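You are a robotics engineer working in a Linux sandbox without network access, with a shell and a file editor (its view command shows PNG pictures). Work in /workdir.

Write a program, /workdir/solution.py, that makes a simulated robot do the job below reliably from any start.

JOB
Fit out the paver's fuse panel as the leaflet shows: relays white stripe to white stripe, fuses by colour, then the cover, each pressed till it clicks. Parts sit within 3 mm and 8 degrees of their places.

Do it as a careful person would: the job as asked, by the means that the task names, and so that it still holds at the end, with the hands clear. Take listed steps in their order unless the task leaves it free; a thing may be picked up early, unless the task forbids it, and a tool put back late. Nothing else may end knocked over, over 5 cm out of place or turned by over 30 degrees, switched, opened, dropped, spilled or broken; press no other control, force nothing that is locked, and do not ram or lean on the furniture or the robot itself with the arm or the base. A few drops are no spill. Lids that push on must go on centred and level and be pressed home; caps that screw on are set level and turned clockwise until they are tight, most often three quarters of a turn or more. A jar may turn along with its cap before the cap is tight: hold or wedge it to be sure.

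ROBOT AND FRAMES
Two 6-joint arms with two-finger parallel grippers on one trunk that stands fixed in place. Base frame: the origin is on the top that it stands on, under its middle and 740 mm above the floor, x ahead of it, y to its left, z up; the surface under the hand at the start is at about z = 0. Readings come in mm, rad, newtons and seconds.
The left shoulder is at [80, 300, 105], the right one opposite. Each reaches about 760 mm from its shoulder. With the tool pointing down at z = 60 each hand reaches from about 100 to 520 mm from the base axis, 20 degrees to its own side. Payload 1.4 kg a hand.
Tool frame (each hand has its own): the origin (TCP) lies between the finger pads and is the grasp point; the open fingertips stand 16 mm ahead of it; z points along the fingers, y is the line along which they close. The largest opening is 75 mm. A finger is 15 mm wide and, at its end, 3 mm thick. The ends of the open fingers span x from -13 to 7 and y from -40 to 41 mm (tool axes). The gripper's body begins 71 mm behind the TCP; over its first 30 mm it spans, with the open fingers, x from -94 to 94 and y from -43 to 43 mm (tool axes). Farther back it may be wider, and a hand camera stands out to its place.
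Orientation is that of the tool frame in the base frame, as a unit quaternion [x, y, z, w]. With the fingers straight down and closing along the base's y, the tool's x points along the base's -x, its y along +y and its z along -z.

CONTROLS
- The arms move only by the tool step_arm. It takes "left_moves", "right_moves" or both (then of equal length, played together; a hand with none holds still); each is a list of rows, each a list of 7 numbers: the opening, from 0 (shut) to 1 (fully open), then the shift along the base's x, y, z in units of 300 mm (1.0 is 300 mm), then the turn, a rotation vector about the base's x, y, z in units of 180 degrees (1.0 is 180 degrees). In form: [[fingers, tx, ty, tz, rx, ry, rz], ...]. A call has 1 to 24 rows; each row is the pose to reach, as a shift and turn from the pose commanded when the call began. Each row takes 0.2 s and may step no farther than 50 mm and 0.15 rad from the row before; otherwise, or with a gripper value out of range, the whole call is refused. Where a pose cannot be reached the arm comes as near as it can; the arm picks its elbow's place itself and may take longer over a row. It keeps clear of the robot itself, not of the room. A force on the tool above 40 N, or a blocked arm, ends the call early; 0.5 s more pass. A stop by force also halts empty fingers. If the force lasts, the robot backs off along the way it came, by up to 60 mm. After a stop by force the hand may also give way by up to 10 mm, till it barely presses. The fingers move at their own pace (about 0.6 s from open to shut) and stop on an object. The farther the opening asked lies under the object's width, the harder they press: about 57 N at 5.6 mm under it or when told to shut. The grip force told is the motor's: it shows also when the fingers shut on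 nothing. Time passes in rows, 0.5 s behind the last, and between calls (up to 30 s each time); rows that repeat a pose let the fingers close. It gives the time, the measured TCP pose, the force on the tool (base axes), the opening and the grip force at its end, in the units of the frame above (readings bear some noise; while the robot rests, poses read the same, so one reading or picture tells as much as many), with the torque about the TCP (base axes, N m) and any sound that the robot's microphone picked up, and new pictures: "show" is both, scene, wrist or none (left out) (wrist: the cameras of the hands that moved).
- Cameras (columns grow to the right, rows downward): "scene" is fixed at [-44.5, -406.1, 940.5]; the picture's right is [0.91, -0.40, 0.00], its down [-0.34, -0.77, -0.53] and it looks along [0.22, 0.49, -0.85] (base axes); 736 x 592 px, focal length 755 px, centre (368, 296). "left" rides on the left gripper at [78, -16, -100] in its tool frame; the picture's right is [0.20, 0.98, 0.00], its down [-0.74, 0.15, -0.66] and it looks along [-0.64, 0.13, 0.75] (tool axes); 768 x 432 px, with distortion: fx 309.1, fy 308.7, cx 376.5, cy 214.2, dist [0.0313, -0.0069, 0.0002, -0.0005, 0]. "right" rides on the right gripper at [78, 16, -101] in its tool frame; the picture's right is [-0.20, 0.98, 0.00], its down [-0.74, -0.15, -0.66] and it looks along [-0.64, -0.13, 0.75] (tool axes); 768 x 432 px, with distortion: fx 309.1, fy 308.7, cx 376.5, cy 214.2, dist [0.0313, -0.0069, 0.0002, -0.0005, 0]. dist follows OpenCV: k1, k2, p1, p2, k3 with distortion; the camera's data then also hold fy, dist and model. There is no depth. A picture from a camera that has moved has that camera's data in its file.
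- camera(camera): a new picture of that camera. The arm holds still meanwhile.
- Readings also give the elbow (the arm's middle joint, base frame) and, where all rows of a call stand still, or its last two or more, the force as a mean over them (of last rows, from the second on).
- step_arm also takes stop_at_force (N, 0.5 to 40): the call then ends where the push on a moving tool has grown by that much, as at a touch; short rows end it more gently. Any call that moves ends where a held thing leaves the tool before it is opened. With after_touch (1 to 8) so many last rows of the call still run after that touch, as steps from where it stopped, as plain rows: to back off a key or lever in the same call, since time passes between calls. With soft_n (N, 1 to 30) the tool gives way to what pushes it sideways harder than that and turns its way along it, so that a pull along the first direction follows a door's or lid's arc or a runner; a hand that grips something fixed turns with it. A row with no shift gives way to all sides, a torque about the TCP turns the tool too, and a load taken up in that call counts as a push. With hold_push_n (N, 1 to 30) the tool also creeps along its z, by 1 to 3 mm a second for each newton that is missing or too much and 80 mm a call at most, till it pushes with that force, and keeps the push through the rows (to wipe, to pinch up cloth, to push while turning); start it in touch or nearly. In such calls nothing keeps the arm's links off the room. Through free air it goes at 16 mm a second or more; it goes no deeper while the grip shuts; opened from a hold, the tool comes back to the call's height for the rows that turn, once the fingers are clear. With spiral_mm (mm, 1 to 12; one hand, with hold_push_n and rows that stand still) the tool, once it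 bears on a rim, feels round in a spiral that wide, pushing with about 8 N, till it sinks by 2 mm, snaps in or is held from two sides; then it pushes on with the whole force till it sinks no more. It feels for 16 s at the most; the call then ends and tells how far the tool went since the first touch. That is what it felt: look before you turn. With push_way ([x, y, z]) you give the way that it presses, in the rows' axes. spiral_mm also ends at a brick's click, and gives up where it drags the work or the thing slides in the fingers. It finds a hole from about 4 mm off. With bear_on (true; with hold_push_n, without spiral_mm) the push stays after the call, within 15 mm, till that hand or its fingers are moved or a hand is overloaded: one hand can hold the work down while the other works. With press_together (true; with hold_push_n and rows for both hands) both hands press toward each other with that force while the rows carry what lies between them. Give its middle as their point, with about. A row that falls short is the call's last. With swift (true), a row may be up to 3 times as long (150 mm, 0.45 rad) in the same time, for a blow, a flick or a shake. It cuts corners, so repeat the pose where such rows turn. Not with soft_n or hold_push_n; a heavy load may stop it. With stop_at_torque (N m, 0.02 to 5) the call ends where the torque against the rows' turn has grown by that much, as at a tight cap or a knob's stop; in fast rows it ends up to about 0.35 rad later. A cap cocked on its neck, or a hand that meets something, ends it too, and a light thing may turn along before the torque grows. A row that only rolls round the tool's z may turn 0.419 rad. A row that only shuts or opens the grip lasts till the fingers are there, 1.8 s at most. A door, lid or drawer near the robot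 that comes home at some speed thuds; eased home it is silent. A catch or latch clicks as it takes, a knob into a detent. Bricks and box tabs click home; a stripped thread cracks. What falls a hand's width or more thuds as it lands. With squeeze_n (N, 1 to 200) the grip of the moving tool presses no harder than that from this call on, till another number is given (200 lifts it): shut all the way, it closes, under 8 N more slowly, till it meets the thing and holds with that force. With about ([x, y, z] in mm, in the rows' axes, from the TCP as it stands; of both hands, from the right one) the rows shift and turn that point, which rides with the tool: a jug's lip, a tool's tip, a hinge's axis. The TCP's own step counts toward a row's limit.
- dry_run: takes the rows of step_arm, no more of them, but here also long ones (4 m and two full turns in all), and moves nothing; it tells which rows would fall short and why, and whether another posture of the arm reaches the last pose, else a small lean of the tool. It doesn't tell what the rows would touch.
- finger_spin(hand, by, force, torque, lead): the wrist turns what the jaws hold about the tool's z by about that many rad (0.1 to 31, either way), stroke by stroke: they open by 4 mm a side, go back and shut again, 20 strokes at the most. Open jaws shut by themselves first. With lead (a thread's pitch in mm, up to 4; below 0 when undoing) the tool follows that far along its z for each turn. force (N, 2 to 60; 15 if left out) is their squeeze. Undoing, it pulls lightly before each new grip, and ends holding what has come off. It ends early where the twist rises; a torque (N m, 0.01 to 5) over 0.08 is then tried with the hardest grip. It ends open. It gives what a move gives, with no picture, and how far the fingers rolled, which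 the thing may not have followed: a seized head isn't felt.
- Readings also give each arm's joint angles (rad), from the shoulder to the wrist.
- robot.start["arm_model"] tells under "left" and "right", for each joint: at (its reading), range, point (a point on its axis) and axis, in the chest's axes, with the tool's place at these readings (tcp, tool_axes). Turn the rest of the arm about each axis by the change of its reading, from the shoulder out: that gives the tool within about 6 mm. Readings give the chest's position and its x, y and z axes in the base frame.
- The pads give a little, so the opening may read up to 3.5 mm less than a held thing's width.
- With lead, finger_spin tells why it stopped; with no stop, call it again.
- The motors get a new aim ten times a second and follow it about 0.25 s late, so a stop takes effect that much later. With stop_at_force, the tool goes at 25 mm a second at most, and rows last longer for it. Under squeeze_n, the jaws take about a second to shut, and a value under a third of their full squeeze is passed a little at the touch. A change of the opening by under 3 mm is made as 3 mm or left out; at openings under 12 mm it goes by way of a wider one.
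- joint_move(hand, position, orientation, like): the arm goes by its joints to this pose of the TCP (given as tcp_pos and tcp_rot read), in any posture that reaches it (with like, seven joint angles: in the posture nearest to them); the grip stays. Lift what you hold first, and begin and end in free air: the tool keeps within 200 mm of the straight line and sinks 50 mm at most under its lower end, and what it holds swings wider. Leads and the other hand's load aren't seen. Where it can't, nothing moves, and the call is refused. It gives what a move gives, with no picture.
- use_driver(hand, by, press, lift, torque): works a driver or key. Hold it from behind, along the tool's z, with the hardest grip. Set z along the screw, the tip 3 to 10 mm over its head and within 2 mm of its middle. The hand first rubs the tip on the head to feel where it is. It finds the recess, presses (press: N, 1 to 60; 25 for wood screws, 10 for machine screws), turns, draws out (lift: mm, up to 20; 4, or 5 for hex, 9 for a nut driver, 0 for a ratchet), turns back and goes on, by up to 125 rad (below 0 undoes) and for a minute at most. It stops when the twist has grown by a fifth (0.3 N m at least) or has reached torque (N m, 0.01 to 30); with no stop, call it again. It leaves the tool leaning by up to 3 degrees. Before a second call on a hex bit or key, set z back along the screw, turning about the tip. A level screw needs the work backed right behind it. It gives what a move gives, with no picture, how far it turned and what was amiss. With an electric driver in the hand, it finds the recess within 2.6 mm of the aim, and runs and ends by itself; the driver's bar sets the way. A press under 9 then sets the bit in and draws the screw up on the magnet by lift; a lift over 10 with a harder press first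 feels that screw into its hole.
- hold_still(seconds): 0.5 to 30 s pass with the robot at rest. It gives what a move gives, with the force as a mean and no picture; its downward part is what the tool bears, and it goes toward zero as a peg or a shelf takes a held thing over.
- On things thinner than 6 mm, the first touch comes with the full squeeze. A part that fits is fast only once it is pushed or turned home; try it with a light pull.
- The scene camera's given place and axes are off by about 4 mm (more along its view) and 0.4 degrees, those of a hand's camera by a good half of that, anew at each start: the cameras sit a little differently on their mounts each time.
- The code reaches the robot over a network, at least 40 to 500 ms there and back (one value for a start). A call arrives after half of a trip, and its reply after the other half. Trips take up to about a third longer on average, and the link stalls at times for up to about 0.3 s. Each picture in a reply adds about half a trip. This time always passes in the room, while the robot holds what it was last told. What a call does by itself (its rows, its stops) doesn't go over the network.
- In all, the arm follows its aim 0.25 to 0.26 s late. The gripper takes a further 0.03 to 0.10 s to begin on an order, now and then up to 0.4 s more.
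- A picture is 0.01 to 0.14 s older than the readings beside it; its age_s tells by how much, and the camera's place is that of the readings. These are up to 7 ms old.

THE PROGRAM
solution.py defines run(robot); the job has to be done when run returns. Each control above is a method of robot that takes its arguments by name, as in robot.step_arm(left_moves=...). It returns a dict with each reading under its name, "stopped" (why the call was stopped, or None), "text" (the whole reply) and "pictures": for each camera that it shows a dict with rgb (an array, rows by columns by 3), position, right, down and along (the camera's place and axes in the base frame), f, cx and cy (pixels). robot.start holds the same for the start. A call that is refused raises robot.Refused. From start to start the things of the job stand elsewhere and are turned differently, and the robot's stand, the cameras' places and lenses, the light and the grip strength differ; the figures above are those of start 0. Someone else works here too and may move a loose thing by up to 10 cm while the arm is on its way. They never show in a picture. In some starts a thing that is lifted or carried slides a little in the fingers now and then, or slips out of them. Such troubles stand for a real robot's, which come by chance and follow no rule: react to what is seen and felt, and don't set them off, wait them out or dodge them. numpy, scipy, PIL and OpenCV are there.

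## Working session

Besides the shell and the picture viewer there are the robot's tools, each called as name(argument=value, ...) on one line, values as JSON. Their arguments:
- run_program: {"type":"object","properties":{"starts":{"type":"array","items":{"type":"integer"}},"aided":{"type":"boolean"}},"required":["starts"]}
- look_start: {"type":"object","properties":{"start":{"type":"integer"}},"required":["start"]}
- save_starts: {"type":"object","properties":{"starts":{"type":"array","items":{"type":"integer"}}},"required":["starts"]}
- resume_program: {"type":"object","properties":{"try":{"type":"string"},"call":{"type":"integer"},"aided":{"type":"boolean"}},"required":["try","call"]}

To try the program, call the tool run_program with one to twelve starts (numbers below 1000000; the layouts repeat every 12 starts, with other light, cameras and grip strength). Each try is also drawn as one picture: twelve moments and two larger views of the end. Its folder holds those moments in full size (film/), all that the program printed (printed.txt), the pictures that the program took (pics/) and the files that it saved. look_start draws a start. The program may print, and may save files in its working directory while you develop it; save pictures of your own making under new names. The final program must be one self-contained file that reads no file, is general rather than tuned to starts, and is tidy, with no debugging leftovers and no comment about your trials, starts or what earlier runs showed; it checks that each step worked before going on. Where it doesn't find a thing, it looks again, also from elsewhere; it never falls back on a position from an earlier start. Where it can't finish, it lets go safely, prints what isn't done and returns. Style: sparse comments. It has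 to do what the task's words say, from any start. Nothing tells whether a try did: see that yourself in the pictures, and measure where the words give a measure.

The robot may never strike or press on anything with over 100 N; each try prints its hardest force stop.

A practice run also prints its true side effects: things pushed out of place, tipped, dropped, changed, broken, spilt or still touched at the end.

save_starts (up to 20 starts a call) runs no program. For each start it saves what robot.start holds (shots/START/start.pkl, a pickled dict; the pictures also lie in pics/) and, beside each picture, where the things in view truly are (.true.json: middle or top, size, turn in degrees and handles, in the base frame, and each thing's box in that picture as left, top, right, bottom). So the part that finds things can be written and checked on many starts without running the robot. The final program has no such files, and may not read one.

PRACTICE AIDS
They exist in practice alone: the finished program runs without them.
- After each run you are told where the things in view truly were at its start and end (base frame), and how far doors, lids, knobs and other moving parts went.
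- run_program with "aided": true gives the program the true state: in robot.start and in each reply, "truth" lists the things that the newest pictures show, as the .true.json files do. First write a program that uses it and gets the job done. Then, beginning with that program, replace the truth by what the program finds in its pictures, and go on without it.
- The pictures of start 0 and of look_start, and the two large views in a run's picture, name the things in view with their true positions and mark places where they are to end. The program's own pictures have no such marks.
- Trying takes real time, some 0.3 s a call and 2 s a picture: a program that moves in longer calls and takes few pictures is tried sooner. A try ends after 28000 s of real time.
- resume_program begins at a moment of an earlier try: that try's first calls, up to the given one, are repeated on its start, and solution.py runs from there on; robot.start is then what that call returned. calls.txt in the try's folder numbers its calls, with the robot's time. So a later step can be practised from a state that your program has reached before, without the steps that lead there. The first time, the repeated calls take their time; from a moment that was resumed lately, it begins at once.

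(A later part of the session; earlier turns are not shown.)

```bash
cd /workdir && cat src/d_room.py src/e_fit.py src/f_parts.py
```

```text
# ---------------------------------------------------------------- keeping clear

def box(T, lo, hi, radius=0.):
    lo, hi = np.array(lo, float), np.array(hi, float)
    return inv(T @ shift(*(lo + hi) / 2)), (hi - lo) / 2, radius


def rod(a, b, radius):
    along = unit(b - a)
    across = unit(np.cross(along, (.6, .7, .39)))
    return box(frame(np.c_[across, np.cross(along, across), along], a), (0, 0, 0), (0, 0, norm(b - a)), radius)


def pierces(a, b, half):
    """Whether the lines from a to b pass through a box round the origin."""
    way = b - a
    way = np.where(np.abs(way) < 1e-6, 1e-6, way)
    middle, spread = -a / way, half / np.abs(way)
    return np.maximum((middle - spread).max(-1), 0) < np.minimum((middle + spread).min(-1), 1)


class Room:
    """Obstacles as boxes with rounded edges."""

    def __init__(self, boxes):
        self.boxes = list(boxes)
        self.T, self.half, self.radius = (np.array(column) for column in zip(*self.boxes))

    def local(self, points):
        return points @ self.T[:, :3, :3].transpose(0, 2, 1) + self.T[:, None, :3, 3]

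    def distances(self, points):
        """From each box to each point; below zero inside."""
        out = np.abs(self.local(points)) - self.half[:, None]
        x, y, z = out[..., 0], out[..., 1], out[..., 2]
        outside = np.sqrt(np.maximum(x, 0) ** 2 + np.maximum(y, 0) ** 2 + np.maximum(z, 0) ** 2)
        return outside + np.minimum(np.maximum(np.maximum(x, y), z), 0) - self.radius[:, None]

    def gaps(self, arm, q, width, load=np.zeros((0, 3))):
        """How near the arm and its load come to each box, and last to the robot's own body."""
        T, places, _ = chain(q + arm.slack(q), arm.side)
        balls = hand_balls(round(width), arm.side)
        links = np.vstack([np.linspace(places[2], places[3], 6), (places[3] + places[4]) / 2])
        points = apply(arm.base(), np.vstack([apply(T, balls[:, :3]), links, apply(T, load)]))
        radii = np.r_[balls[:, 3], np.full(7, 48.), np.zeros(len(load))]
        return np.r_[(self.distances(points) - radii).min(1), arm.leeway(q)]

    def hides(self, eye, points):
        half = (self.half + self.radius[:, None])[:, None]
        return pierces(self.local(eye[None]), self.local(points), half).any(0)


@functools.lru_cache(None)
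def hand_balls(width, side):
    """Balls that outline a hand in its tool's frame: middles and radii."""
    balls = []
    for z in (16, 10, 3, -6, -18, -32, -46, -62):
        back, thick = -9 - .92 * (16 - z), min(3 + .28 * (16 - z), 23)
        balls += [(x, s * (width / 2 + y), z, 0) for x in np.linspace(back, 6, 3 + (16 - z) // 14)
                  for y in (0, thick) for s in (1, -1)]
    balls += [(x, y, -84, 18) for x in (-78, -44, -11) for y in (-46, -15, 15, 46)]
    balls += [(x, -16 * side * x / 78, -100, r) for x, r in ((25, 14), (50, 14), (78, 22))]
    balls += [(-44, 0, z, 38) for z in (-125, -150, -175)]
    return np.array(balls)


def arm_boxes(arm, q=None, radius=45.):
    q = arm.q if q is None else q
    T, places, _ = chain(q, arm.side)
    joints = apply(arm.base(), np.vstack([places[1:5], apply(T, (-44, 0, -80))]))
    return [rod(a, b, radius) for a, b in zip(joints, joints[1:])] + [box(arm.pose(q), (-94, -62, -120), (98, 62, 16))]


def robot_boxes(stand):
    boxes = [box(stand, (0, 0, -50), (0, 0, 40), 52.), box(stand, (-150, -8, 0), (0, 8, 900), 18.)]
    boxes += [box(stand, (60, y, 0), (60, y, 100), 46.) for y in (300, -300)]
    return boxes + [box(stand, (20, y - 102, -5), (100, y + 102, 4)) for y in (300, -300)]


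BODY = Room(robot_boxes(np.eye(4))[:2] + [box(np.eye(4), (60, y, 0), (60, y, 100), 68.) for y in (300, -300)])


def route(arm, goal, room, margin):
    """Joint angles that lead to the goal clear of the room, or None."""
    lever = np.array([8., 8., 6., 5., 5., 3.])
    width = max(arm.width, 75 * arm.opening)
    load = apply(arm.part.held, arm.part.shape.hull) if arm.part else np.zeros((0, 3))
    ends = [room.gaps(arm, q, width, load) for q in (arm.q, goal)]
    margin = np.minimum(margin, np.minimum(*ends) - 1.5)

    def leg(a, b):
        path = np.linspace(a, b, math.ceil(norm((b - a) * lever) / 30) + 2)[1:]
        order = np.argsort((np.arange(len(path)) * .618 + .5) % 1)
        return list(path) if all((room.gaps(arm, path[k], width, load) > margin).all() for k in order) else None

    lifts = sorted(itertools.product((0, 6, 14, 28, 45), (0, 8, 18, 35)), key=sum)
    detours = [np.array([0, -a, -b, (a + b) / 2, 0, 0]) for a, b in lifts]
    for detour in detours + list(np.random.default_rng(0).normal(0, 22, (80, 6))):
        for shares in ((.5,), (.05, .95)):
            stops = [np.clip(arm.q + share * (goal - arm.q) + detour, arm.limits[:, 0] + 3, arm.limits[:, 1] - 3)
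                     for share in shares]
            path = []
            for a, b in zip([arm.q] + stops, stops + [goal]):
                part = leg(a, b)
                if part is None:
                    break
                path += part
            else:
                return path
    return None


# ---------------------------------------------------------------- shapes in pictures

def ramp(value, none, full):
    return np.clip((value - none) / (full - none), 0, 1)


def paint_masks(view, window=np.s_[:, :]):
    """For each paint, a function that tells how much each pixel looks like it."""
    def tints(rgb):
        r, g, b = np.moveaxis(np.log(rgb.astype(np.float32) + 4), -1, 0)
        return r - g, b - g, g, .55 * r + .28 * g - .83 * b, .83 * r - 1.38 * g + .55 * b

    _, _, light, warm, off = tints(view.rgb[::6, ::6])
    wood = (warm > .12) & (warm < .6) & (np.abs(off + .03) < .1) & (light > 3.9)
    usual = [np.median(v[wood]) if wood.sum() > 200 else d for v, d in ((light, 4.75), (warm, .27), (off, -.03))]
    red, blue, light, warm, off = tints(cv2.GaussianBlur(view.rgb[window], (0, 0), .8))
    light, warm, off = light - usual[0], warm - usual[1], off - usual[2]
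    neutral = ramp(warm, -.08, -.18) * ramp(np.abs(off), .16, .1) * ramp(blue, .36, .26)
    return dict(
        red=lambda: ramp(red, .5, .7) * ramp(blue, -.55, -.38),
        orange=lambda: ramp(red, .36, .48) * ramp(blue, -.45, -.62),
        yellow=lambda: ramp(blue, -.52, -.72) * ramp(np.abs(red - .14), .26, .16),
        green=lambda: ramp(red, -.18, -.38) * ramp(blue, 0, -.16),
        blue=lambda: ramp(blue, .34, .5),
        brown=lambda: ramp(off, .045, .1) * ramp(off, .42, .3) * ramp(warm, .7, .45),
        grey=lambda: neutral * ramp(light, -.95, -.65),
        brass=lambda: ramp(warm + .3 * np.maximum(light, 0), .13, .27) * ramp(np.abs(off + .12), .22, .15),
        steel=lambda: ramp(warm, -.02, -.14) * ramp(np.abs(off), .2, .12) * ramp(blue, .36, .26),
        pale=lambda: ramp(warm, -.02, -.12) * ramp(np.abs(off), .16, .1) * ramp(light, -.05, .2),
        dark=lambda: ramp(warm, -.05, -.15) * ramp(np.abs(off), .2, .12) * ramp(light, .35, 0),
        ink=lambda: light,
        slit=lambda: -light)


def outline(points, front, back, pace):
    """The edges round a face as (from, to, its normal, the next face's normal), cut into short runs."""
    points = np.array(points, float)
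    if np.cross(points[1] - points[0], points[2] - points[1]) @ front < 0:
        points = points[::-1]
    edges = []
    for a, b in zip(points, np.roll(points, -1, 0)):
        stops = np.linspace(a, b, math.ceil(norm(b - a) / pace) + 1)
        beyond = unit(np.cross(b - a, front)) if back is None else back
        edges += [(c, d, front, beyond) for c, d in zip(stops, stops[1:])]
    return edges


def face(lo, hi, axis, level):
    points = corners(np.delete(lo, axis), np.delete(hi, axis))[[0, 1, 3, 2]]
    return np.insert(points, axis, level, axis=1)


def solid(lo, hi, pace):
    faces = [(face(lo, hi, k, end[k]), way * np.eye(3)[k]) for k in range(3) for way, end in ((-1, lo), (1, hi))]
    return [e for points, normal in faces for e in outline(points, normal, None, pace) if tuple(e[2]) > tuple(e[3])]


def plate(lo, hi, pace, sides=2):
    """A rectangle that shows from both sides, or is printed on a top face."""
    axis = int(np.argmin(np.subtract(hi, lo)))
    return outline(face(lo, hi, axis, lo[axis]), np.eye(3)[axis], np.eye(3)[axis] * (1 - sides), pace)


class Shape:
    """A box-like body with its edges by paint; the body's own paint is None."""

    def __init__(self, lo, hi, pace, extras=(), bottom=None):
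        pieces = [(None, 1., solid(lo, hi, pace)), *extras]
        self.lo, self.hi = np.array(lo, float), np.array(hi, float)
        self.middle, self.half = (self.lo + self.hi) / 2, (self.hi - self.lo) / 2
        self.bottom = lo[2] if bottom is None else bottom
        self.paints = [paint for paint, _, _ in pieces]
        self.ends = np.cumsum([0] + [len(edges) for _, _, edges in pieces])
        self.weight = np.concatenate([np.full(len(edges), weight) for _, weight, edges in pieces])
        self.a, self.b, self.front, self.back = map(np.array, zip(*[e for _, _, edges in pieces for e in edges]))
        self.inside = self.middle + self.half * np.vstack([corners((-.7,) * 3, (.7,) * 3), .6 * np.eye(3), -.6 * np.eye(3)])
        self.radius = norm(self.a - self.middle, axis=1).max()
        self.foot = np.array([lo[0], lo[1], self.bottom])
        self.hull = np.unique([edge[0] for edge in solid(self.foot, hi, 3 * pace)] + list(corners(self.foot, hi)), axis=0)


class Evidence:
    """What one view shows round a point, made ready to rate poses of a shape."""

    def __init__(self, view, shape, colour, point, slack=15., floor=-50.):
        self.view, self.shape, self.colour, self.floor = view, shape, colour, floor
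        self.scale = view.f[0] / max(norm(point - view.pose[:3, 3]), 60.)
        reach = shape.radius + slack
        pixels = view.project(point + corners((-reach, -reach, -min(reach, 45)), (reach, reach, min(reach, 45))))
        self.corner = np.clip(pixels.min(0), 0, view.size - 16).astype(int)
        far = np.clip(pixels.max(0), self.corner + 16, view.size).astype(int)
        window = np.s_[self.corner[1]:far[1], self.corner[0]:far[0]]
        self.clear = (view.blind[window] == 0).astype(np.float32)
        masks = paint_masks(view, window)
        self.masks = [masks[paint or colour]().astype(np.float32) for paint in shape.paints]
        image = cv2.GaussianBlur(view.rgb[window].astype(np.float32), (0, 0), .8)
        gx, gy = (cv2.Sobel(image, -1, 1 - k, k) / 8 for k in (0, 1))
        doubled = np.dstack([(gx * gx - gy * gy).sum(2), 2 * (gx * gy).sum(2)])
        peak = cv2.dilate(norm(doubled, axis=2), np.ones((5, 5))) + (2 + .025 * image.mean(2)) ** 2
        self.edges = doubled * (self.clear / peak)[..., None]
        self.fields = {}

    def field(self, blur):
        """Per paint: edge directions and the slope of its mask, softened to reach about `blur` mm."""
        if blur not in self.fields:
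            sigma = max(blur * self.scale, .5)
            gain = math.hypot(sigma, 1.) * self.clear[..., None]
            edges = cv2.GaussianBlur(self.edges, (0, 0), sigma)
            soft = [cv2.GaussianBlur(mask, (0, 0), sigma) for mask in self.masks]
            self.fields[blur] = [np.dstack([edges, cv2.Sobel(m, -1, 1, 0) * .3, cv2.Sobel(m, -1, 0, 1) * .3]) * gain
                                 for m in soft], np.dstack([(soft[0] - .5) * self.clear, self.clear])
        return self.fields[blur]

    def rate(self, poses, blur):
        """For each pose: outline matched and outline in view (mm), and how the body's inside agrees."""
        shape, view, (fields, body) = self.shape, self.view, self.field(blur)
        R, p = poses[:, :3, :3], poses[:, None, :3, 3]
        eye = (view.pose[:3, 3] - p) @ R
        middles = (shape.a + shape.b) / 2
        sight = unit(eye - middles)
        facing = np.array([(sight * normal).sum(-1) for normal in (shape.front, shape.back)])
        front, back = facing > 0
        distinct = np.where(front & back, ramp(facing.min(0) * shape.half.min(), .3, 1.2), 1)
        a, b, inside = (points @ R.transpose(0, 2, 1) + p for points in (shape.a, shape.b, shape.inside))
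        shown = (front | back) & (a[..., 2] + b[..., 2] > 2 * self.floor)
        extra = np.s_[:, shape.ends[1]:]
        shown[extra] &= ~pierces(eye - shape.middle, middles[None][extra] - shape.middle, shape.half - .3)
        a, b = view.project(a), view.project(b)
        at, way = (a + b) / 2 - self.corner, unit(b - a)
        seen = np.hstack([view.sample(at[:, i:j], field) for field, i, j in zip(fields, shape.ends, shape.ends[1:])])
        x, y = way[..., 0], way[..., 1]
        match = (seen[..., 0] * (y * y - x * x) - seen[..., 1] * 2 * x * y
                 + .6 * (seen[..., 2] * y - seen[..., 3] * x) * (1. * front - back))
        length = norm(np.cross(shape.b - shape.a, sight), axis=-1) * shown * distinct * shape.weight
        filled = view.sample(view.project(inside) - self.corner, body)
        return (length * match).sum(1), (length * view.sample(at, self.clear)).sum(1), filled.mean(1)


def rating(evidence, poses, blur):
    total = np.zeros(len(poses))
    for part in np.array_split(np.arange(len(poses)), len(poses) // 400 + 1):
        for one in evidence:
            matched, _, filled = one.rate(poses[part], blur)
            total[part] += min(one.scale, 1.6) * (matched + (2 + min(blur, 2.)) * min(one.shape.radius, 40.) * filled[:, 0])
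    return total


def quality(evidence, pose):
    """The share of the outline that is found, of the body that has its paint, and that is in view."""
    matched, length, filled = (sum(np.array(v) * min(one.scale, 1.6) for v, one in zip(column, evidence))[0]
                               for column in zip(*[one.rate(pose[None], .6) for one in evidence]))
    weight = sum(min(one.scale, 1.6) for one in evidence)
    return matched / max(length, 1.), filled[0] / max(filled[1], 1e-3) + .5, filled[1] / weight


def varied(pose, pivot, axes, steps):
    """The pose shifted (mm) and turned (degrees) about one of its points by each step."""
    turns = Rotation.from_rotvec(np.radians(steps[:, 3:]) @ axes.T).as_matrix()
    out = np.tile(np.eye(4), (len(steps), 1, 1))
    out[:, :3, :3] = turns @ pose[:3, :3]
    out[:, :3, 3] = apply(pose, pivot) + steps[:, :3] @ axes.T - out[:, :3, :3] @ pivot
    return out


def refine(evidence, pose, spread, blurs=(2., 1., .4), axes=np.eye(3), hold=.3):
    """The best pose near a given one, and its rating; `spread` tells how free it is each way."""
    rng, pivot, spread = np.random.default_rng(0), evidence[0].shape.middle, np.array(spread, float)
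    count = 14 * np.count_nonzero(spread)
    weights = np.log(count // 4 + .5) - np.log(np.arange(count // 4) + 1)
    weights /= weights.sum()
    mean, cover = np.zeros(6), np.eye(6)
    for blur in blurs:
        for _ in range(5):
            draws = rng.normal(size=(count // 2, 6)) @ np.linalg.cholesky(cover).T
            draws = np.vstack([draws, -draws])
            tried = (mean + draws) * (spread > 0)
            rates = rating(evidence, varied(pose, pivot, axes, tried * spread), blur) - hold * (tried ** 2).sum(1)
            best = draws[np.argsort(-rates)[:len(weights)]] * (spread > 0)
            mean, cover = mean + weights @ best, .25 * cover + .8 * best.T * weights @ best + 1e-6 * np.eye(6)
    pose = varied(pose, pivot, axes, mean[None] * spread)
    return pose[0], rating(evidence, pose, blurs[-1])[0]


def best_seeds(evidence, seeds, count, blur):
    """The likeliest poses among the seeds, no two of them alike."""
    shape, chosen = evidence[0].shape, []
    seeds = seeds[np.argsort(-rating(evidence, seeds, blur))]
    while len(seeds) and len(chosen) < count:
        chosen.append(seeds[0])
        apart = (seeds - seeds[0])[:, :3] @ np.c_[corners(shape.lo, shape.hi), np.ones(8)].T
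        seeds = seeds[norm(apart, axis=1).max(1) > 12]
    return chosen


# ---------------------------------------------------------------- the parts
# A part's frame: the middle of its head, z up when it is fitted, x across the panel.

def prong(x, y, half_x, half_y, top, bottom):
    edges = plate((x - half_x, y - half_y, bottom), (x + half_x, y + half_y, top), 4.5)
    return [e for e in edges if min(e[0][2], e[1][2]) < top - .1]


FUSE = Shape((-14.3, -3.7, -21.6), (14.3, 3.7, 0), 6., bottom=-34.4, extras=[
    ('steel', 1.1, [e for x in (-8.2, 8.2) for e in prong(x, 0, 4.3, 0, -21.6, -34.4)])])
RELAY = Shape((-13.9, -13.9, -28), (13.9, 13.9, 0), 6., bottom=-38., extras=[
    ('brass', 1.2, [e for pin in ((-10.2, 0, 0, 3.1), (6.2, 0, 3.1, 0), (0, 8.6, 3.1, 0), (0, -8.6, 3.1, 0))
                   for e in prong(*pin, -28, -38)]),
    ('ink', 1., plate((-12.3, -10.5, 0), (-7.3, 10.5, 0), 5.5, 1))])
COVER = Shape((-29.3, -127.3, -36), (29.3, 127.3, 0), 15., extras=[
    ('yellow', 1.5, [e for y in (-96.8, 96.8) for e in plate((-22, y - 17.2, 0), (22, y + 17.2, 0), 9., 1)])])
RACK = Shape((-20.5, -114, -18), (20.5, 114, 0), 20., extras=[
    ('slit', 1., [e for y in range(-95, 96, 38) for e in plate((-13, y - .8, 0), (13, y + .8, 0), 9., 1)])])
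LEAFLET = Shape((3, -212, -2), (305, 212, 0), 30.)

CUBE_TURNS = Rotation.create_group('O').as_matrix().round()
LYING = [rx(90), rx(-90), ry(90), ry(-90)]
RESTS = {FUSE: [rx(90), rx(-90)], RELAY: [np.eye(3), *LYING, rx(180)], COVER: [np.eye(3)]}
NAMES = {FUSE: 'fuse', RELAY: 'relay', COVER: 'cover'}
SEATED = {FUSE: 58., RELAY: 54., COVER: 64.}


def resting(shape, R, x, y):
    """The pose on the table of a part so turned, with the middle of its body over (x, y)."""
    low = (shape.hull @ R[2]).min() - .4 * (shape is FUSE)
    return frame(R, (x - R[0] @ shape.middle, y - R[1] @ shape.middle, -low))


def nearest_rest(shape, pose):
    rest = max(RESTS[shape], key=lambda R: R[2] @ pose[2, :3])
    return resting(shape, rz(heading((pose[:3, :3] @ rest.T)[:, 0])) @ rest, *apply(pose, shape.middle)[:2])


def apart(shape, A, B):
    """How far the body's corners lie from each other in two poses."""
    points = corners(shape.lo, shape.hi)
    return norm(apply(A, points) - apply(B, points), axis=1).max()


class Part:
    """Its pose is known on the table or in the panel; in a hand, `held` is its pose in the tool's frame."""

    def __init__(self, shape, colour, y=0.):
        self.shape, self.colour = shape, colour
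        self.name = NAMES[shape] if shape is COVER else f'{colour} {NAMES[shape]}'
        self.seats = [frame(rz(a), (0, y, SEATED[shape])) for a in ((0,) if shape is RELAY else (0, 180))]
        self.pose = self.held = self.near = None
        self.fitted = False
        self.failures = []

    def place(self, pose):
        """A fuse that stands has its blades down, out of sight."""
        if pose is not None and self.shape is FUSE and pose[2, 2] < -.8:
            pose = pose @ frame(rx(180), 2 * FUSE.middle)
        self.pose = pose

    def middle(self):
        return apply(self.pose, self.shape.middle)

    def boxes(self):
        return [] if self.pose is None else [box(self.pose, self.shape.foot, self.shape.hi + .3)]


def turned(shape, pose):
    """The pose with the body turned in place by every quarter turn."""
    return np.array([pose @ frame(R, shape.middle - R @ shape.middle) for R in CUBE_TURNS])


def fit_loose(evidence, point):
    """The pose of a part that lies or stands somehow near a point, and how sure its way round is."""
    shape = evidence[0].shape
    if shape is FUSE:
        tilts, yaws, levels = [rx(90), rx(60), rx(120), ry(90), np.eye(3)], range(0, 360, 18), point[2:]
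    else:
        tilts, yaws, levels = [np.eye(3), rx(-90)], range(0, 360, 18), (14, 24) if point[2] < 35 else (24, 50)
    places = np.vstack([grid(point[0] + np.arange(-8, 9, 4), point[1] + np.arange(-8, 9, 4), z).reshape(-1, 3) for z in levels])
    seeds = np.array([frame(R, p - R @ shape.middle) for R in [rz(a) @ t for a in yaws for t in tilts] for p in places])
    fits = [refine(evidence, seed, (2, 2, 2, 7, 7, 7)) for seed in best_seeds(evidence[:3], seeds, 3, 2.)]
    pose = max(fits, key=lambda fit: fit[1])[0]
    fits = [refine(evidence, seed, (1, 1, 1, 2, 2, 2), (1., .4)) for seed in best_seeds(evidence, turned(shape, pose), 4, 1.)]
    pose, rate = max(fits, key=lambda fit: fit[1])
    rival = max([r for p, r in fits if p[:3, 2] @ pose[:3, 2] < .7], default=.7 * rate)
    rest = nearest_rest(shape, pose)
    if apart(shape, rest, pose) < 5:
        rest, rest_rate = refine(evidence, rest, (1, 1, 0, 0, 0, 2), (1., .4))
        pose = rest if rest_rate > .88 * rate else pose
    return pose, 1 - rival / max(rate, 1.)


def way_round(evidence, pose):
    """The pose, or the same body turned in place where that fits the pictures clearly better."""
    shape = evidence[0].shape
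    poses = np.array([T for T in turned(shape, pose) if np.abs(np.abs(pose[:3, :3].T @ T[:3, :3]) @ shape.half - shape.half).max() < 1])
    rates, now = rating(evidence, poses, .7), rating(evidence, pose[None], .7)[0]
    say('  way round', float(now), np.sort(rates)[::-1][:3].round())
    return poses[rates.argmax()] if rates.max() > 1.07 * now else pose


def fit_near(evidence, pose, pivot, axes, ranges, spread, count=3):
    """The best pose within ranges of shifts and turns, which favours the expected one, and its rating."""
    steps = np.array(list(itertools.product(*ranges)), float)
    seeds = varied(pose, pivot, axes, steps)
    tolls = 6 * np.square(steps / np.maximum(np.abs(steps).max(0), 1e-3)).sum(1)
    rates, fits = rating(evidence, seeds, 1.2) - tolls, []
    for _ in range(count):
        k = rates.argmax()
        rates[(np.abs(steps - steps[k]) / np.repeat([5, 2.3 * max(spread[3:])], 3)).max(1) < 1] = -np.inf
        fit, rate = refine(evidence, seeds[k], spread, (1., .4, .25), axes, 1.5)
        fits.append((fit, rate - tolls[k]))
    best = max(fits, key=lambda fit: fit[1])
    flipped = way_round(evidence, best[0])
    return best if flipped is best[0] else refine(evidence, flipped, spread, (1., .4, .25), axes, 1.5)
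```

```bash
cd /workdir && cat src/g_bench.py src/h_find.py
```

```text
# ---------------------------------------------------------------- looking round

ORIGIN = np.eye(4)
TABLE = box(ORIGIN, (-3000, -3000, -500), (3000, 3000, 0))
PANEL = [box(ORIGIN, (-55, -165, -9), (55, 165, 10)), box(ORIGIN, (-29.5, -126.5, 0), (29.5, 126.5, 28)),
         box(ORIGIN, (-26, -122.5, 0), (26, 122.5, BLOCK_TOP)), box(ORIGIN, (-7, -144, 0), (7, 144, 31))]
BACK_OF_BENCH = box(ORIGIN, (275, -1500, 0), (1500, 1500, 215))
CLUTTER = box(ORIGIN, (-3000, -3000, 0), (3000, 3000, 45))
LEAFLET_ROOM = box(shift(55) @ frame(ry(25)), (0, -420, -50), (300, 260, 310))


class Bench:
    """What is known of the work place, and the ways to learn more."""

    def __init__(self, robot):
        self.robot = robot
        self.arms = [Arm(robot, 'left'), Arm(robot, 'right')]
        self.stand = np.eye(4)
        self.fixtures, self.unseen = [], [LEAFLET_ROOM]
        self.parts, self.views = [], []
        self.rng = np.random.default_rng(1)

    def boxes(self, without=None):
        loose = [b for part in self.parts if part is not without for b in part.boxes()]
        return [TABLE, *PANEL, BACK_OF_BENCH, *self.fixtures, *self.unseen, *robot_boxes(self.stand), *loose]

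    def other(self, arm):
        return self.arms[arm is self.arms[0]]

    def room(self, arm):
        return Room([*self.boxes(), CLUTTER, *arm_boxes(self.other(arm))])

    def travel(self, arm, q, margin=15., **options):
        if q is None:
            raise Trouble('out of reach')
        if q is not arm.home:
            self.park(self.other(arm))
        if arm.lost:
            arm.reset()
        for share in (1, 3, .3):
            path = route(arm, q, self.room(arm), share * margin)
            with contextlib.suppress(Barred):
                if path:
                    return arm.send(arm.lead(path), wary=True, **options)
        raise Trouble('there is no clear way')

    def park(self, arm):
        if np.abs(arm.q - arm.home).max() > 5:
            self.travel(arm, arm.home, hold=0)

    def look(self, arm):
        """Takes a picture, and lets the panel in it improve the arm's calibration."""
        view = arm.view()
        view.screens = arm_boxes(self.other(arm))
        self.views.append(view)
        F = arm.predict(view.q)[1]
        F = F[:3] + np.cross(F[3:].T, -view.pose[:3, 3]).T
        reach = 2.5 * np.sqrt(np.trace(F @ arm.doubt @ F.T))
        held = [box(arm.pose() @ arm.part.held, arm.part.shape.foot, arm.part.shape.hi, 2.)] if arm.part else []
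        fitted = Room([TABLE, *held] + [b for part in self.parts for b in part.boxes()])
        usable = view.sees(view.project(MARKS[:, :3])) & ~fitted.hides(view.pose[:3, 3], MARKS[:, :3])
        if reach > 25:
            panel = find_panel(view, self.stand)
            if panel is not None:
                view.pose, reach, usable = inv(panel) @ view.pose, 8., np.ones(len(MARKS), bool)
        sighting = sight_panel(view, usable, reach) if reach <= 25 and usable.sum() >= 8 else None
        if sighting is not None:
            say('sight', arm.name, 'reach', reach, gap(sighting[0] @ inv(arm.eye()), arm.pose(view.q)) * [1, 1, 1, 57, 57, 57])
            view.sighted, info = sighting
            view.weight = np.linalg.solve(np.eye(6) + info * np.repeat([.3, .0012], 3) ** 2, info)
            arm.sightings.append(view)
            arm.calibrate()
        view.pose = arm.predict(view.q)[0]
        note(pose=view.pose, q=view.q)
        return view

    def locate_panel(self):
        """Draws both hands in and finds the panel, which is the frame for all that follows."""
        views = [View(self.robot.start['pictures']['scene'])]
        for arm in self.arms:
            views.append(arm.view())
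            arm.reset()
            arm.opening = 0.
        for turn in (0, -30, -55, -10):
            for arm in self.arms:
                place = frame(rz(turn * arm.side), (60, 300 * arm.side, 0)) @ tool((200, 0, 200), 0, 12)
                arm.send(arm.lead([arm.solve(place)]), hold=2)
            for attempt in range(2):
                panel = next((T for T in (find_panel(view, self.stand) for view in views) if T is not None), None)
                if panel is not None:
                    self.stand = self.arms[0].stand = self.arms[1].stand = inv(panel)
                    return
                views = [arm.view() for arm in self.arms] if attempt == 0 else []
        raise Trouble('the panel is nowhere to be seen')

    def lookouts(self, arm, count, targets, distance, margin):
        """Safe joint angles that put one of the targets in the clear part of the hand's picture."""
        room, found = self.room(arm), []
        for _ in range(60 * count):
            target = targets[self.rng.integers(len(targets))]
            swing = heading(target - apply(arm.base(), (60, 300 * arm.side, 0)))
            yaw, pitch, roll, right, down, far = self.rng.uniform(
                (-115, -25, -25, -.6, -.5, distance[0]), (115, 35, 25, .6, -.25, distance[1]))
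            T = tool(target, swing + yaw, pitch, roll) @ shift(*-apply(arm.eye(), far * unit(np.array([right, down, 1]))))
            q = arm.solve(T, 6.)
            if q is not None and room.gaps(arm, q, 40).min() > margin:
                found.append(q)
                if len(found) == count:
                    break
        return found

    def cells(self):
        """Places on the table within reach of a hand."""
        cells = grid(np.arange(-500, 200, 25), np.arange(-600, 601, 25), 12).reshape(-1, 3)
        x, y, _ = apply(inv(self.stand), cells).T
        inside = (x > -40) & (np.abs(y) < 520) & (np.hypot(x - 60, np.abs(y) - 300) < 620)
        return cells[inside & (Room(robot_boxes(self.stand)).distances(cells).min(0) > 0)]

    def coverage(self, arm, qs, cells):
        """How well each cell shows from each set of joint angles."""
        view = arm.blinkered(self.robot.start['pictures'][arm.name], 0, 12)
        screens = Room(PANEL[:3] + robot_boxes(self.stand) + arm_boxes(self.other(arm)))
        for q in qs:
            view.pose = arm.pose(q) @ arm.eye()
            rays = view.pose[:3, 3] - cells
            shown = view.sees(view.project(cells)) & ~screens.hides(view.pose[:3, 3], cells)
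            yield shown * np.minimum(1, (350 / norm(rays, axis=1)) ** 2 * (unit(rays)[:, 2] / .7) ** 2)

    def explore(self, arm, cells, need):
        """Takes pictures till the arm is calibrated and the cells on its side have been seen."""
        self.park(self.other(arm))
        own = apply(inv(self.stand), cells)[:, 1] * arm.side > -40
        qs = self.lookouts(arm, 120, cells[own], (240, 380), 30) if own.any() else []
        if len(arm.sightings) < 9:
            qs += self.lookouts(arm, 80, MARKS[:18, :3], (200, 330), 30)
        shown = list(self.coverage(arm, qs, np.vstack([MARKS[:, :3], cells])))
        noise = np.diag(np.repeat([.5, .002], 3) ** 2)

        def gain(k):
            marks, table = shown[k][:len(MARKS)], shown[k][len(MARKS):]
            value = 15 * np.minimum(table, need)[own].sum() / max(own.sum(), 1)
            if len(arm.sightings) < 9 and (marks > .6).sum() >= 16:
                F = arm.predict(qs[k])[1]
                value += 1 + .3 * np.linalg.slogdet(np.linalg.solve(noise, F @ arm.doubt @ F.T + noise))[1]
                value += marks.sum() * (not arm.sightings)
            return value

        for _ in range(min(24, len(qs))):
            gains = np.array([gain(k) for k in range(len(qs))])
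            if gains.max() < .45:
                break
            k = int(np.argmax(gains * (1 - norm(np.array(qs) - arm.q, axis=1) / 500)))
            q, table = qs.pop(k), shown.pop(k)[len(MARKS):]
            with contextlib.suppress(Trouble):
                self.travel(arm, q, 25, hold=3, show='wrist')
                self.look(arm)
                need -= np.minimum(table, need)

    def survey(self):
        cells = self.cells()
        need = np.full(len(cells), 2.)
        for arm in self.arms[::-1]:
            self.explore(arm, cells, need)
            if len(arm.sightings) < 5:
                raise Trouble('the panel shows too badly to calibrate the arms on')
        say('views', len(self.views), 'uncovered', int((need > 1).sum()), 'of', len(cells))
        true = np.array([arm.pose(arm.start)[:3, 3] for arm in self.arms])
        read = np.array([chain(arm.start, arm.side)[0][:3, 3] for arm in self.arms])
        R = rz(heading(true[0] - true[1]) - heading(read[0] - read[1]))
        self.stand = frame(R, (true.mean(0) - R @ read.mean(0)) * (1, 1, 0))
        for view in self.views:
            view.pose = view.arm.predict(view.q)[0]

    def close_up(self, point, others, distance):
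        """A picture of a point, from another side than the other views."""
        best, screens = [], Room(PANEL[:3] + robot_boxes(self.stand))
        for arm in self.arms:
            for q in self.lookouts(arm, 40, [point], (distance, distance + 90), 18):
                eye = (arm.pose(q) @ arm.eye())[:3, 3]
                if not screens.hides(eye, point[None] + 4 * UP)[0]:
                    apart = min([60.] + [angle(eye - point, view.pose[:3, 3] - point) for view in others])
                    busy = np.abs(self.other(arm).q - self.other(arm).home).max() > 5
                    value = (apart - norm(eye - point) / 4 - abs(angle(eye - point, UP) - 30) / 1.5
                             - norm(q - arm.q) / 12 - 20 * busy)
                    best.append((value, arm, q))
        if not best:
            raise Trouble('no place to look from')
        _, arm, q = max(best, key=lambda entry: entry[0])
        self.travel(arm, q, hold=3, show='wrist')
        return self.look(arm)


# ---------------------------------------------------------------- finding things

CHART_X, CHART_Y = np.arange(-520., 270., 4.), np.arange(-640., 640., 4.)
LEVELS = (4., 14., 26., 40.)


class Finder(Bench):
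    """Finds the rack, the leaflet and the parts in the pictures."""

    def screens(self, view):
        return Room(PANEL[:3] + self.fixtures + robot_boxes(self.stand) + view.screens)

    def clarity(self, view, points):
        """How well each point shows in a view; zero where it is hidden."""
        eye = view.pose[:3, 3]
        shown = ((points - eye) @ view.pose[:3, 2] > 40) & view.sees(view.project(points))
        shown[shown] = ~self.screens(view).hides(eye, points[shown])
        return shown * (250 / norm(eye - points, axis=1)) ** 2 * np.maximum(unit(eye - points)[:, 2], 0)

    def witnesses(self, views, points, count):
        """The views that show some points best, from different sides."""
        middle, chosen = points.mean(0), []
        values = np.array([self.clarity(view, points) for view in views])
        values = values.mean(1) * (values > 0).mean(1)
        while len(chosen) < count and values.max() > .02:
            chosen.append(views[int(values.argmax())])
            values *= [min(1., angle(view.pose[:3, 3] - middle, chosen[-1].pose[:3, 3] - middle) / 25) ** 2 for view in views]
        return chosen

    def chart(self, views, paints, levels):
        """Per paint and level, a map of how well the views agree that the paint is there."""
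        cells = np.array([grid(CHART_X, CHART_Y, z) for z in levels])
        total, maps = np.full(cells.shape[:3], .03), {paint: np.zeros(cells.shape[:3]) for paint in paints}
        for view in views:
            pixels, masks = view.project(cells), paint_masks(view)
            weight = view.sees(pixels) * 1.
            weight[weight > 0] = np.sqrt(self.clarity(view, cells[weight > 0]))
            total += weight
            for paint in paints:
                maps[paint] += weight * view.sample(pixels, masks[paint]().astype(np.float32))
        return {paint: (maps[paint] / total).astype(np.float32) for paint in paints}

    def find_bar(self, views, shape, colour, patches):
        """A long flat thing on the table, from a pattern of (paint, weight, half width, from, to) on its top."""
        top = -shape.lo[2]
        maps = self.chart(views, {patch[0] for patch in patches}, [top])
        offsets, found = grid(*[np.arange(-160., 161., 4.)] * 2, 0), []
        for yaw in range(0, 180, 6):
            x, y, _ = np.abs(np.moveaxis(offsets @ rz(yaw), -1, 0))
            match = 0
            for paint, weight, half, near, far in patches:
                kernel = ((x < half) & (y >= near) & (y < far)).astype(np.float32)
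                match += weight * cv2.filter2D(maps[paint][0], -1, kernel / kernel.sum())
            i, j = np.unravel_index(match.argmax(), match.shape)
            found.append((match[i, j], frame(rz(yaw), (CHART_X[i], CHART_Y[j], top))))
        pose = max(found, key=lambda entry: entry[0])[1]
        views = self.witnesses(views, apply(pose, corners(shape.lo, shape.hi) * (1, 1, 0)), 5)
        if views:
            evidence = [Evidence(view, shape, colour, apply(pose, shape.middle), 30) for view in views]
            pose = max((refine(evidence, pose @ shift(0, y), (4, 4, 0, 0, 0, 2), (3., 1.5, .5)) for y in (-12, 0, 12)),
                       key=lambda fit: fit[1])[0]
            say('bar', colour, pose[:3, 3], heading(pose[:, 0]), np.array(quality(evidence, pose)))
            if quality(evidence, pose)[0] > .3:
                return pose
        return None

    def find_fixtures(self):
        """Puts the true leaflet and rack in the place of the room that was kept free for them."""
        seeds = np.array([frame(rz(yaw), (x, y, 0)) @ frame(ry(-60))
                          for x in range(50, 230, 15) for y in range(-300, 300, 20) for yaw in range(-35, 36, 7)])
        board = grid(np.arange(100, 201, 50), np.arange(-300, 201, 100), 60).reshape(-1, 3)
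        evidence = [Evidence(view, LEAFLET, 'pale', board.mean(0), 300) for view in self.witnesses(self.views, board, 6)]
        if evidence:
            pose = max((refine(evidence, seed, (8, 12, 0, 0, 0, 4), (8., 4., 2., 1.))
                        for seed in best_seeds(evidence, seeds, 3, 10.)), key=lambda fit: fit[1])[0]
            say('leaflet', pose[:3, 3], heading(pose[:, 0]), np.array(quality(evidence, pose)))
            if quality(evidence, pose)[0] > .2:
                self.fixtures.append(box(pose, (0, -214, -160), (308, 214, 0), 3.))
                self.fixtures.append(box(pose @ frame(ry(60)), (0, -214, 0), (200, 214, 6), 3.))
                self.unseen.pop()
        pose = self.find_bar(self.views, RACK, 'pale', [('pale', 2, 20, 0, 118), ('pale', -2, 40, 0, 150)])
        if pose is not None:
            self.fixtures += [box(pose, RACK.lo, RACK.hi), box(pose, (-21, -138, -18), (21, 138, -13)),
                              box(pose, (-6, -133, -18), (6, 133, -8))]

    def find_cover(self, part, views):
        part.pose = self.find_bar(views, COVER, 'dark', [('yellow', 1, 20, 82, 112), ('dark', .5, 26, 0, 76)])

    def judge(self, part, views, point):
        """Fits a part near a point; gives its merit, its pose and how sure its way round is."""
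        views = self.witnesses(views, point + corners((-10, -10, 2), (10, 10, 8)), 4)
        if not views:
            return 0., None, 0.
        evidence = [Evidence(view, part.shape, part.colour, point) for view in views]
        pose, sure = fit_loose(evidence, point)
        outline, filled, _ = quality(evidence, pose)
        say('  fit', part.name, apply(pose, part.shape.middle), pose[:3, 2], len(views), float(outline), float(filled), float(sure))
        odd = apart(part.shape, pose, nearest_rest(part.shape, pose)) > 1
        return outline * min(1., filled / .6) * (1 - .15 * odd) * (1 - .25 * (len(views) == 1)), pose, sure

    def find_small(self, parts, views):
        """Looks for fuses and relays wherever the views agree on their colours."""
        maps = self.chart(views, {'brass'} | {part.colour for part in parts}, LEVELS)
        pins = .25 + .75 * ramp(cv2.dilate(cv2.blur(maps['brass'][1], (2, 2)), np.ones((13, 13))), .05, .3)
        for part in parts:
            size, power = (3, 1) if part.shape is FUSE else (5, 4 if part.colour == 'grey' else 2)
            likely = np.array([(cv2.blur(level, (size, size)) - 1.2 * cv2.blur(level, (3 * size + 6,) * 2)) * (1 - z / 120)
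                               for level, z in zip(maps[part.colour] ** power, LEVELS)])
            likely *= pins if part.shape is RELAY else 1
            index = np.argwhere(likely > .04)
            points = np.c_[CHART_X[index[:, 1]], CHART_Y[index[:, 2]], np.array(LEVELS)[index[:, 0]]]
            taken = PANEL + self.fixtures + robot_boxes(self.stand) + [b for other in self.parts for b in other.boxes()]
            room = Room(taken).distances(points).min(0) if len(points) else np.zeros(0)
            values = likely[tuple(index.T)] * ramp(room, -4, 3 if part.shape is FUSE else 12)
            best = (.33, None)
            for _ in range(10):
                if values.max(initial=0) < .04 or best[0] > .5:
                    break
                point = points[values.argmax()]
                say('  try', part.name, point, float(values.max()))
                merit, pose, _ = self.judge(part, views, point)
                if merit > best[0] and Room(taken).distances(apply(pose, part.shape.middle)[None]).min() > .7 * part.shape.half.min():
                    best = merit, pose
                values[norm(points[:, :2] - point[:2], axis=1) < 22] = 0
            part.place(best[1])

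    def find(self, parts, views):
        for part in parts:
            part.pose = None
            if part.shape is COVER:
                self.find_cover(part, views)
        small = [part for part in parts if part.shape is not COVER]
        if small:
            self.find_small(sorted(small, key=lambda part: part.shape is RELAY), views)
```

```bash
cd /workdir && cat src/i_plan.py
```

```text
# ---------------------------------------------------------------- planning
# A part goes to its place through grips; between two grips it is set down where the next one is easy.

PAD = np.array([-1., 0., 10.])
BULK = np.array([(-94., 0., -71., 0.), (0., 0., -63., 0.), (78., 0., -100., 22.)])
HOVER = 45.
STAGE_COST = 1.5
GRIP_POINTS = {FUSE: [(0, 0, -3), (0, 0, -11), (0, 0, -18)], RELAY: [(0, 0, -9), (0, 0, -14)],
               COVER: [(0, 0, -14), (0, 45, -14), (0, -45, -14)]}
LEAN_LIMIT = {FUSE: 36., RELAY: 22., COVER: 10.}
USUAL_STAGES = {FUSE: 1, RELAY: 2, COVER: 1}
PIVOT_LEAN = 10.
PIVOT_GAP = 6.

Grip = collections.namedtuple('Grip', 'cost tool held span')
Step = collections.namedtuple('Step', 'cost kind arm tool goal', defaults=(None,) * 4)
NO_WAY = Step(np.inf)


def span(shape, held):
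    """The width of a held part between the fingers."""
    return (shape.hi - shape.foot)[np.abs(held[1, :3]).argmax()]


def lean(held):
    """How far a held part's pins point from along the fingers towards the camera."""
    return heading(-held[[2, 0], 2])


def grip_on(shape, pose, axis, way, pitch, point, skew=0., roll=0.):
    """The grip that closes along one of a part's axes on one of its points; its tool pose is in the part's frame."""
    closing = way * pose[:3, axis]
    T = frame(rz(heading(closing) - 90 + skew) @ rx(roll * (90 - angle(closing, UP)))) @ tool((0, 0, 0), 0, pitch)
    T = shift(*apply(pose, point)) @ T @ shift(*-PAD)
    T[2, 3] += max(0., .8 - apply(T, corners((-9, -24, 16), (6, 24, 16)))[:, 2].min())
    held = inv(T) @ pose
    R = rotation(np.cross(way * held[:3, axis], (0, 1, 0))) @ held[:3, :3]
    cost = (abs(pitch) / (40 if shape is FUSE else 150) + abs(skew) / 15 + 2. * (axis == 2)
            + min(norm(np.subtract(point, GRIP_POINTS[shape][0])) / 40, .4))
    held = frame(R, apply(held, point) * (1, 0, 1) - R @ point)
    if (Room([box(held, shape.foot, shape.hi)]).distances(BULK[:, :3]) - BULK[:, 3]).min() < 6:
        cost = np.inf
    return Grip(cost, inv(pose) @ T, held, span(shape, held))


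def closing_axes(shape, pose):
    return [axis for axis in range(3) if abs(pose[2, axis]) < .6 and (shape.hi - shape.foot)[axis] < 65]


def plain_grips(shape, pose):
    for axis, way, pitch in itertools.product(closing_axes(shape, pose), (1, -1), (0, 15, -15, 30, -30, 45, -40)):
        for point in GRIP_POINTS[shape] if axis < 2 else [(0, 0, shape.bottom / 2)]:
            yield grip_on(shape, pose, axis, way, pitch, point)


def odd_grips(shape, pose, rng):
    """A random choice of grips, for a part in a tight spot."""
    for axis, way, _ in itertools.product(closing_axes(shape, pose), (1, -1), range(150)):
        point = shape.middle + np.maximum(shape.half - 3.7, 0) * rng.uniform(-1, 1, 3) * (.6, .6, 1)
        point[axis] = (shape.hi + shape.foot)[axis] / 2
        yield grip_on(shape, pose, axis, way, rng.uniform(-42, 45), point, rng.normal(0, 7), rng.uniform())


def pivot_point(held):
    """Where a fuse turns between the pads, and how far that is from its tips."""
    depth = apply(inv(held), (.5, 0, 12.5))[2]
    return apply(held, (0, 0, depth)), depth - FUSE.bottom


def pivot_path(held, y):
    """Tool poses that stand a fuse up by its tips against the far side of the block."""
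    point, length = pivot_point(held)
    pitch, path = np.clip(lean(held) - 42, 0, 55), []
    for s in np.linspace(0, 1, 19):
        tips, tilt = np.array([29.7 - 2 * s, y, 23 + 4.5 * s]), (lean(held) - pitch) * ramp(s, .6, 0)
        path.append(tool(tips + length * ry(tilt) @ UP, 0, pitch * ramp(s, 1, .25)) @ shift(*-point))
    return path


def pivoted(held):
    point = pivot_point(held)[0]
    return shift(*point) @ frame(ry(PIVOT_LEAN - lean(held))) @ shift(*-point) @ held


class Plan:
    """Finds the next step of the easiest way to bring one part to its place."""

    def __init__(self, bench, part):
        self.arms, self.part, self.shape = bench.arms, part, part.shape
        self.rooms = {arm: Room(bench.boxes(part) + arm_boxes(other, other.home, 65.)[:1])
                      for arm, other in zip(self.arms, self.arms[::-1])}
        self.rng = np.random.default_rng(len(part.failures))
        spots = grid(np.arange(-290, 71, 30), np.arange(-440, 441, 30), 6).reshape(-1, 3)
        self.clutter = Room(bench.boxes(part)[1:])
        self.spots = spots[self.clutter.distances(spots).min(0) > 42]
        self.memory = {}

    def strain(self, arm, T, width, hover=HOVER):
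        """How awkward a pose of the tool is; infinite where it cannot be taken."""
        q = arm.solve(T)
        above = None if q is None else arm.solve(raised(T, hover))
        if above is None:
            return np.inf
        gaps = self.rooms[arm].gaps(arm, q, width)
        own = min(gaps[-1], arm.leeway(above))
        bulk = (apply(T, BULK[:, :3])[:, 2] - BULK[:, 3]).min()
        if min(gaps.min(), own, bulk - 4) < .3:
            return np.inf
        ends = min(np.minimum(a - arm.limits[:, 0], arm.limits[:, 1] - a).min() for a in (q, above))
        failures = sum(norm(gap(T, F) * (1, 1, 1, 60, 60, 60)) < 14 for who, F in self.part.failures if who is arm)
        return (1.2 * ramp(gaps[1:-1].min(), 9, 0) ** 2 + 1.8 * ramp(own, 32, 0) ** 2 + ramp(bulk, 14, 4)
                + .6 * ramp(ends, 12, 3) + .8 * ramp(q[2], 60, 28) + abs(q[4] - 90) / 250 + 1.2 * failures)

    def reach(self, arm, pose, grip):
        """The cost of taking a grip, with the tool's pose and the opening for it."""
        best = (np.inf, None, None)
        if grip.cost < np.inf and arm.solve(pose @ grip.tool) is not None:
            for rise, spare in itertools.product((0., 1.5, 3.2), (17., 10., 5.)):
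                T, width, toll = raised(pose @ grip.tool, rise), min(grip.span + spare, 75.), rise / 6 + (17 - spare) / 25
                if toll < best[0]:
                    best = min(best, (toll + self.strain(arm, T, width), T, width), key=lambda entry: entry[0])
        return best

    def insertion(self, arm, held):
        best = NO_WAY
        for seat in self.part.seats:
            T = seat @ inv(held)
            slant = angle(T[:3, 2], -UP)
            if slant < LEAN_LIMIT[self.shape] and norm(apply(inv(held), PAD)[:2]) < 20:
                cost = self.strain(arm, T, span(self.shape, held) + 7) + .8 * ramp(slant / LEAN_LIMIT[self.shape], .6, 1)
                best = min(best, Step(cost, 'insert', arm, T, seat), key=lambda step: step.cost)
        return best

    def pivot(self, arm, held):
        best = NO_WAY
        if self.shape is FUSE and abs(held[1, 0]) > .9 and 30 < lean(held) < 125 and pivot_point(held)[1] > 25:
            for y in range(-100, 101, 25):
                path = pivot_path(held, y)
                start = shift(PIVOT_GAP) @ path[0]
                cost = max(self.strain(arm, start, 29), *(self.strain(arm, T, 29, 0) for T in path[6::6]))
                cost += abs(y - self.part.seats[0][1, 3]) / 2000 + ramp(lean(held), 95, 125)
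                best = min(best, Step(cost, 'pivot', arm, start, y), key=lambda step: step.cost)
            best = best._replace(cost=best.cost + .3 + self.insertion(arm, pivoted(held)).cost)
        return best

    def regrips(self, rest, stages):
        """The grips that lead on from a resting part, the most promising first."""
        key = (rest.round(2).tobytes(), stages)
        if key not in self.memory:
            options = [(grip.cost + self.from_hand(arm, grip.held, stages).cost, arm, grip)
                       for grip in plain_grips(self.shape, resting(self.shape, rest, 0, 0)) if grip.cost < 1 for arm in self.arms]
            self.memory[key] = sorted((o for o in options if o[0] < np.inf), key=lambda o: o[0])[:8]
        return self.memory[key]

    def staging(self, arm, held, stages, choice):
        rests = [R for R in RESTS[self.shape] if angle((R @ held[:3, :3].T)[:, 2], -UP) < 56
                 and abs((R @ held[:3, :3].T)[2, 1]) < .2 and self.regrips(R, stages - 1)]
        best, found = NO_WAY, 0
        for _ in range(200 * choice if rests and len(self.spots) else 0):
            rest, spot = rests[self.rng.integers(len(rests))], self.spots[self.rng.integers(len(self.spots))]
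            pose = resting(self.shape, rz(self.rng.uniform(0, 360)) @ rest, *spot[:2])
            T = raised(pose @ inv(held), 2)
            cost = STAGE_COST + norm(spot) / 900 + self.strain(arm, T, min(span(self.shape, held) + 16, 75))
            if cost == np.inf or self.clutter.distances(apply(pose, self.shape.hull)).min() < 14:
                continue
            onward = np.inf
            for later, taker, grip in self.regrips(rest, stages - 1):
                if later < onward:
                    onward = min(onward, later + self.strain(taker, pose @ grip.tool, min(grip.span + 20, 75)))
            found += onward < np.inf
            best = min(best, Step(cost + onward, 'set_down', arm, T, pose), key=lambda step: step.cost)
            if found == choice:
                break
        return best

    def from_hand(self, arm, held, stages, choice=4):
        key = (arm.name, (held.round(2) + 0.).tobytes(), stages, choice)
        if key not in self.memory:
            if stages == 0:
                steps = [self.insertion(arm, held), self.pivot(arm, held)]
            else:
                steps = [self.from_hand(arm, held, stages - 1, choice)]
                if steps[0].cost > STAGE_COST * stages + .5:
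                    steps.append(self.staging(arm, held, stages, choice))
            self.memory[key] = min(steps, key=lambda step: step.cost)
        return self.memory[key]

    def anywhere(self, arm):
        """Puts a held part on the table, whatever may be done with it next."""
        best, held = NO_WAY, self.part.held
        for _ in range(300 if len(self.spots) else 0):
            T = tool(self.spots[self.rng.integers(len(self.spots))], *self.rng.uniform((0, -40), (360, 45)))
            T = raised(T, 1.5 - apply(T, np.vstack([apply(held, self.shape.hull), corners((-9, -30, 16), (6, 30, 16))]))[:, 2].min())
            pose = T @ held
            if self.clutter.distances(apply(pose, self.shape.hull)).min() > 14:
                cost = self.strain(arm, T, min(arm.width + 16, 75)) + apart(self.shape, pose, nearest_rest(self.shape, pose)) / 10
                best = min(best, Step(cost + norm(T[:2, 3]) / 900, 'set_down', arm, T, pose), key=lambda step: step.cost)
        return best

    def allowed(self, arm, T):
        """Once a part has given trouble, asks the robot whether it would let a hand go to a pose near its body."""
        q, above = arm.solve(T), arm.solve(raised(T, HOVER))
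        if not self.part.failures or arm.leeway(q) > 40 or norm(gap(T, arm.pose())[3:]) > 2.6:
            return True
        key = (arm.name, T.tobytes())
        if key not in self.memory:
            ways = [np.r_[a, np.sign(q - above)[1:4], b, a] for a in (1, -1) for b in (1, -1)]
            self.memory[key] = arm.may_go([*np.linspace(arm.aim, above, 8)[1:], *(q + way * arm.play.mean(0) for way in ways)])
        return self.memory[key]

    def takings(self, pose, grips):
        options = [(grip.cost + cost, arm, grip._replace(tool=inv(pose) @ T), width) for grip in grips for arm in self.arms
                   for cost, T, width in [self.reach(arm, pose, grip)] if cost < np.inf]
        return sorted(options, key=lambda option: option[0])

    def from_table(self, pose):
        options = self.takings(pose, plain_grips(self.shape, pose))
        options = [option for option in options[:60] if self.allowed(option[1], pose @ option[2].tool)]
        if not options or options[0][0] > 2:
            odd = self.takings(pose, odd_grips(self.shape, pose, self.rng))[:60]
            options += itertools.islice((option for option in odd if self.allowed(option[1], pose @ option[2].tool)), 12)
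            options.sort(key=lambda option: option[0])
        best = NO_WAY
        for stages in range(4):
            if stages <= USUAL_STAGES[self.shape] or best is NO_WAY:
                for cost, arm, grip, width in options:
                    if cost + STAGE_COST * stages + .5 * (stages > 0) < best.cost:
                        cost += self.from_hand(arm, grip.held, stages).cost
                        best = min(best, Step(cost, 'take', arm, pose @ grip.tool, (grip, width)), key=lambda step: step.cost)
        return best

    def next_step(self, arm):
        """The next step for the part, which `arm` holds if it is given."""
        if arm is None:
            return self.from_table(self.part.pose)
        for stages in (USUAL_STAGES[self.shape], 3):
            step = self.from_hand(arm, self.part.held, stages, 25)
            if step.kind:
                return step
        return self.anywhere(arm)
```

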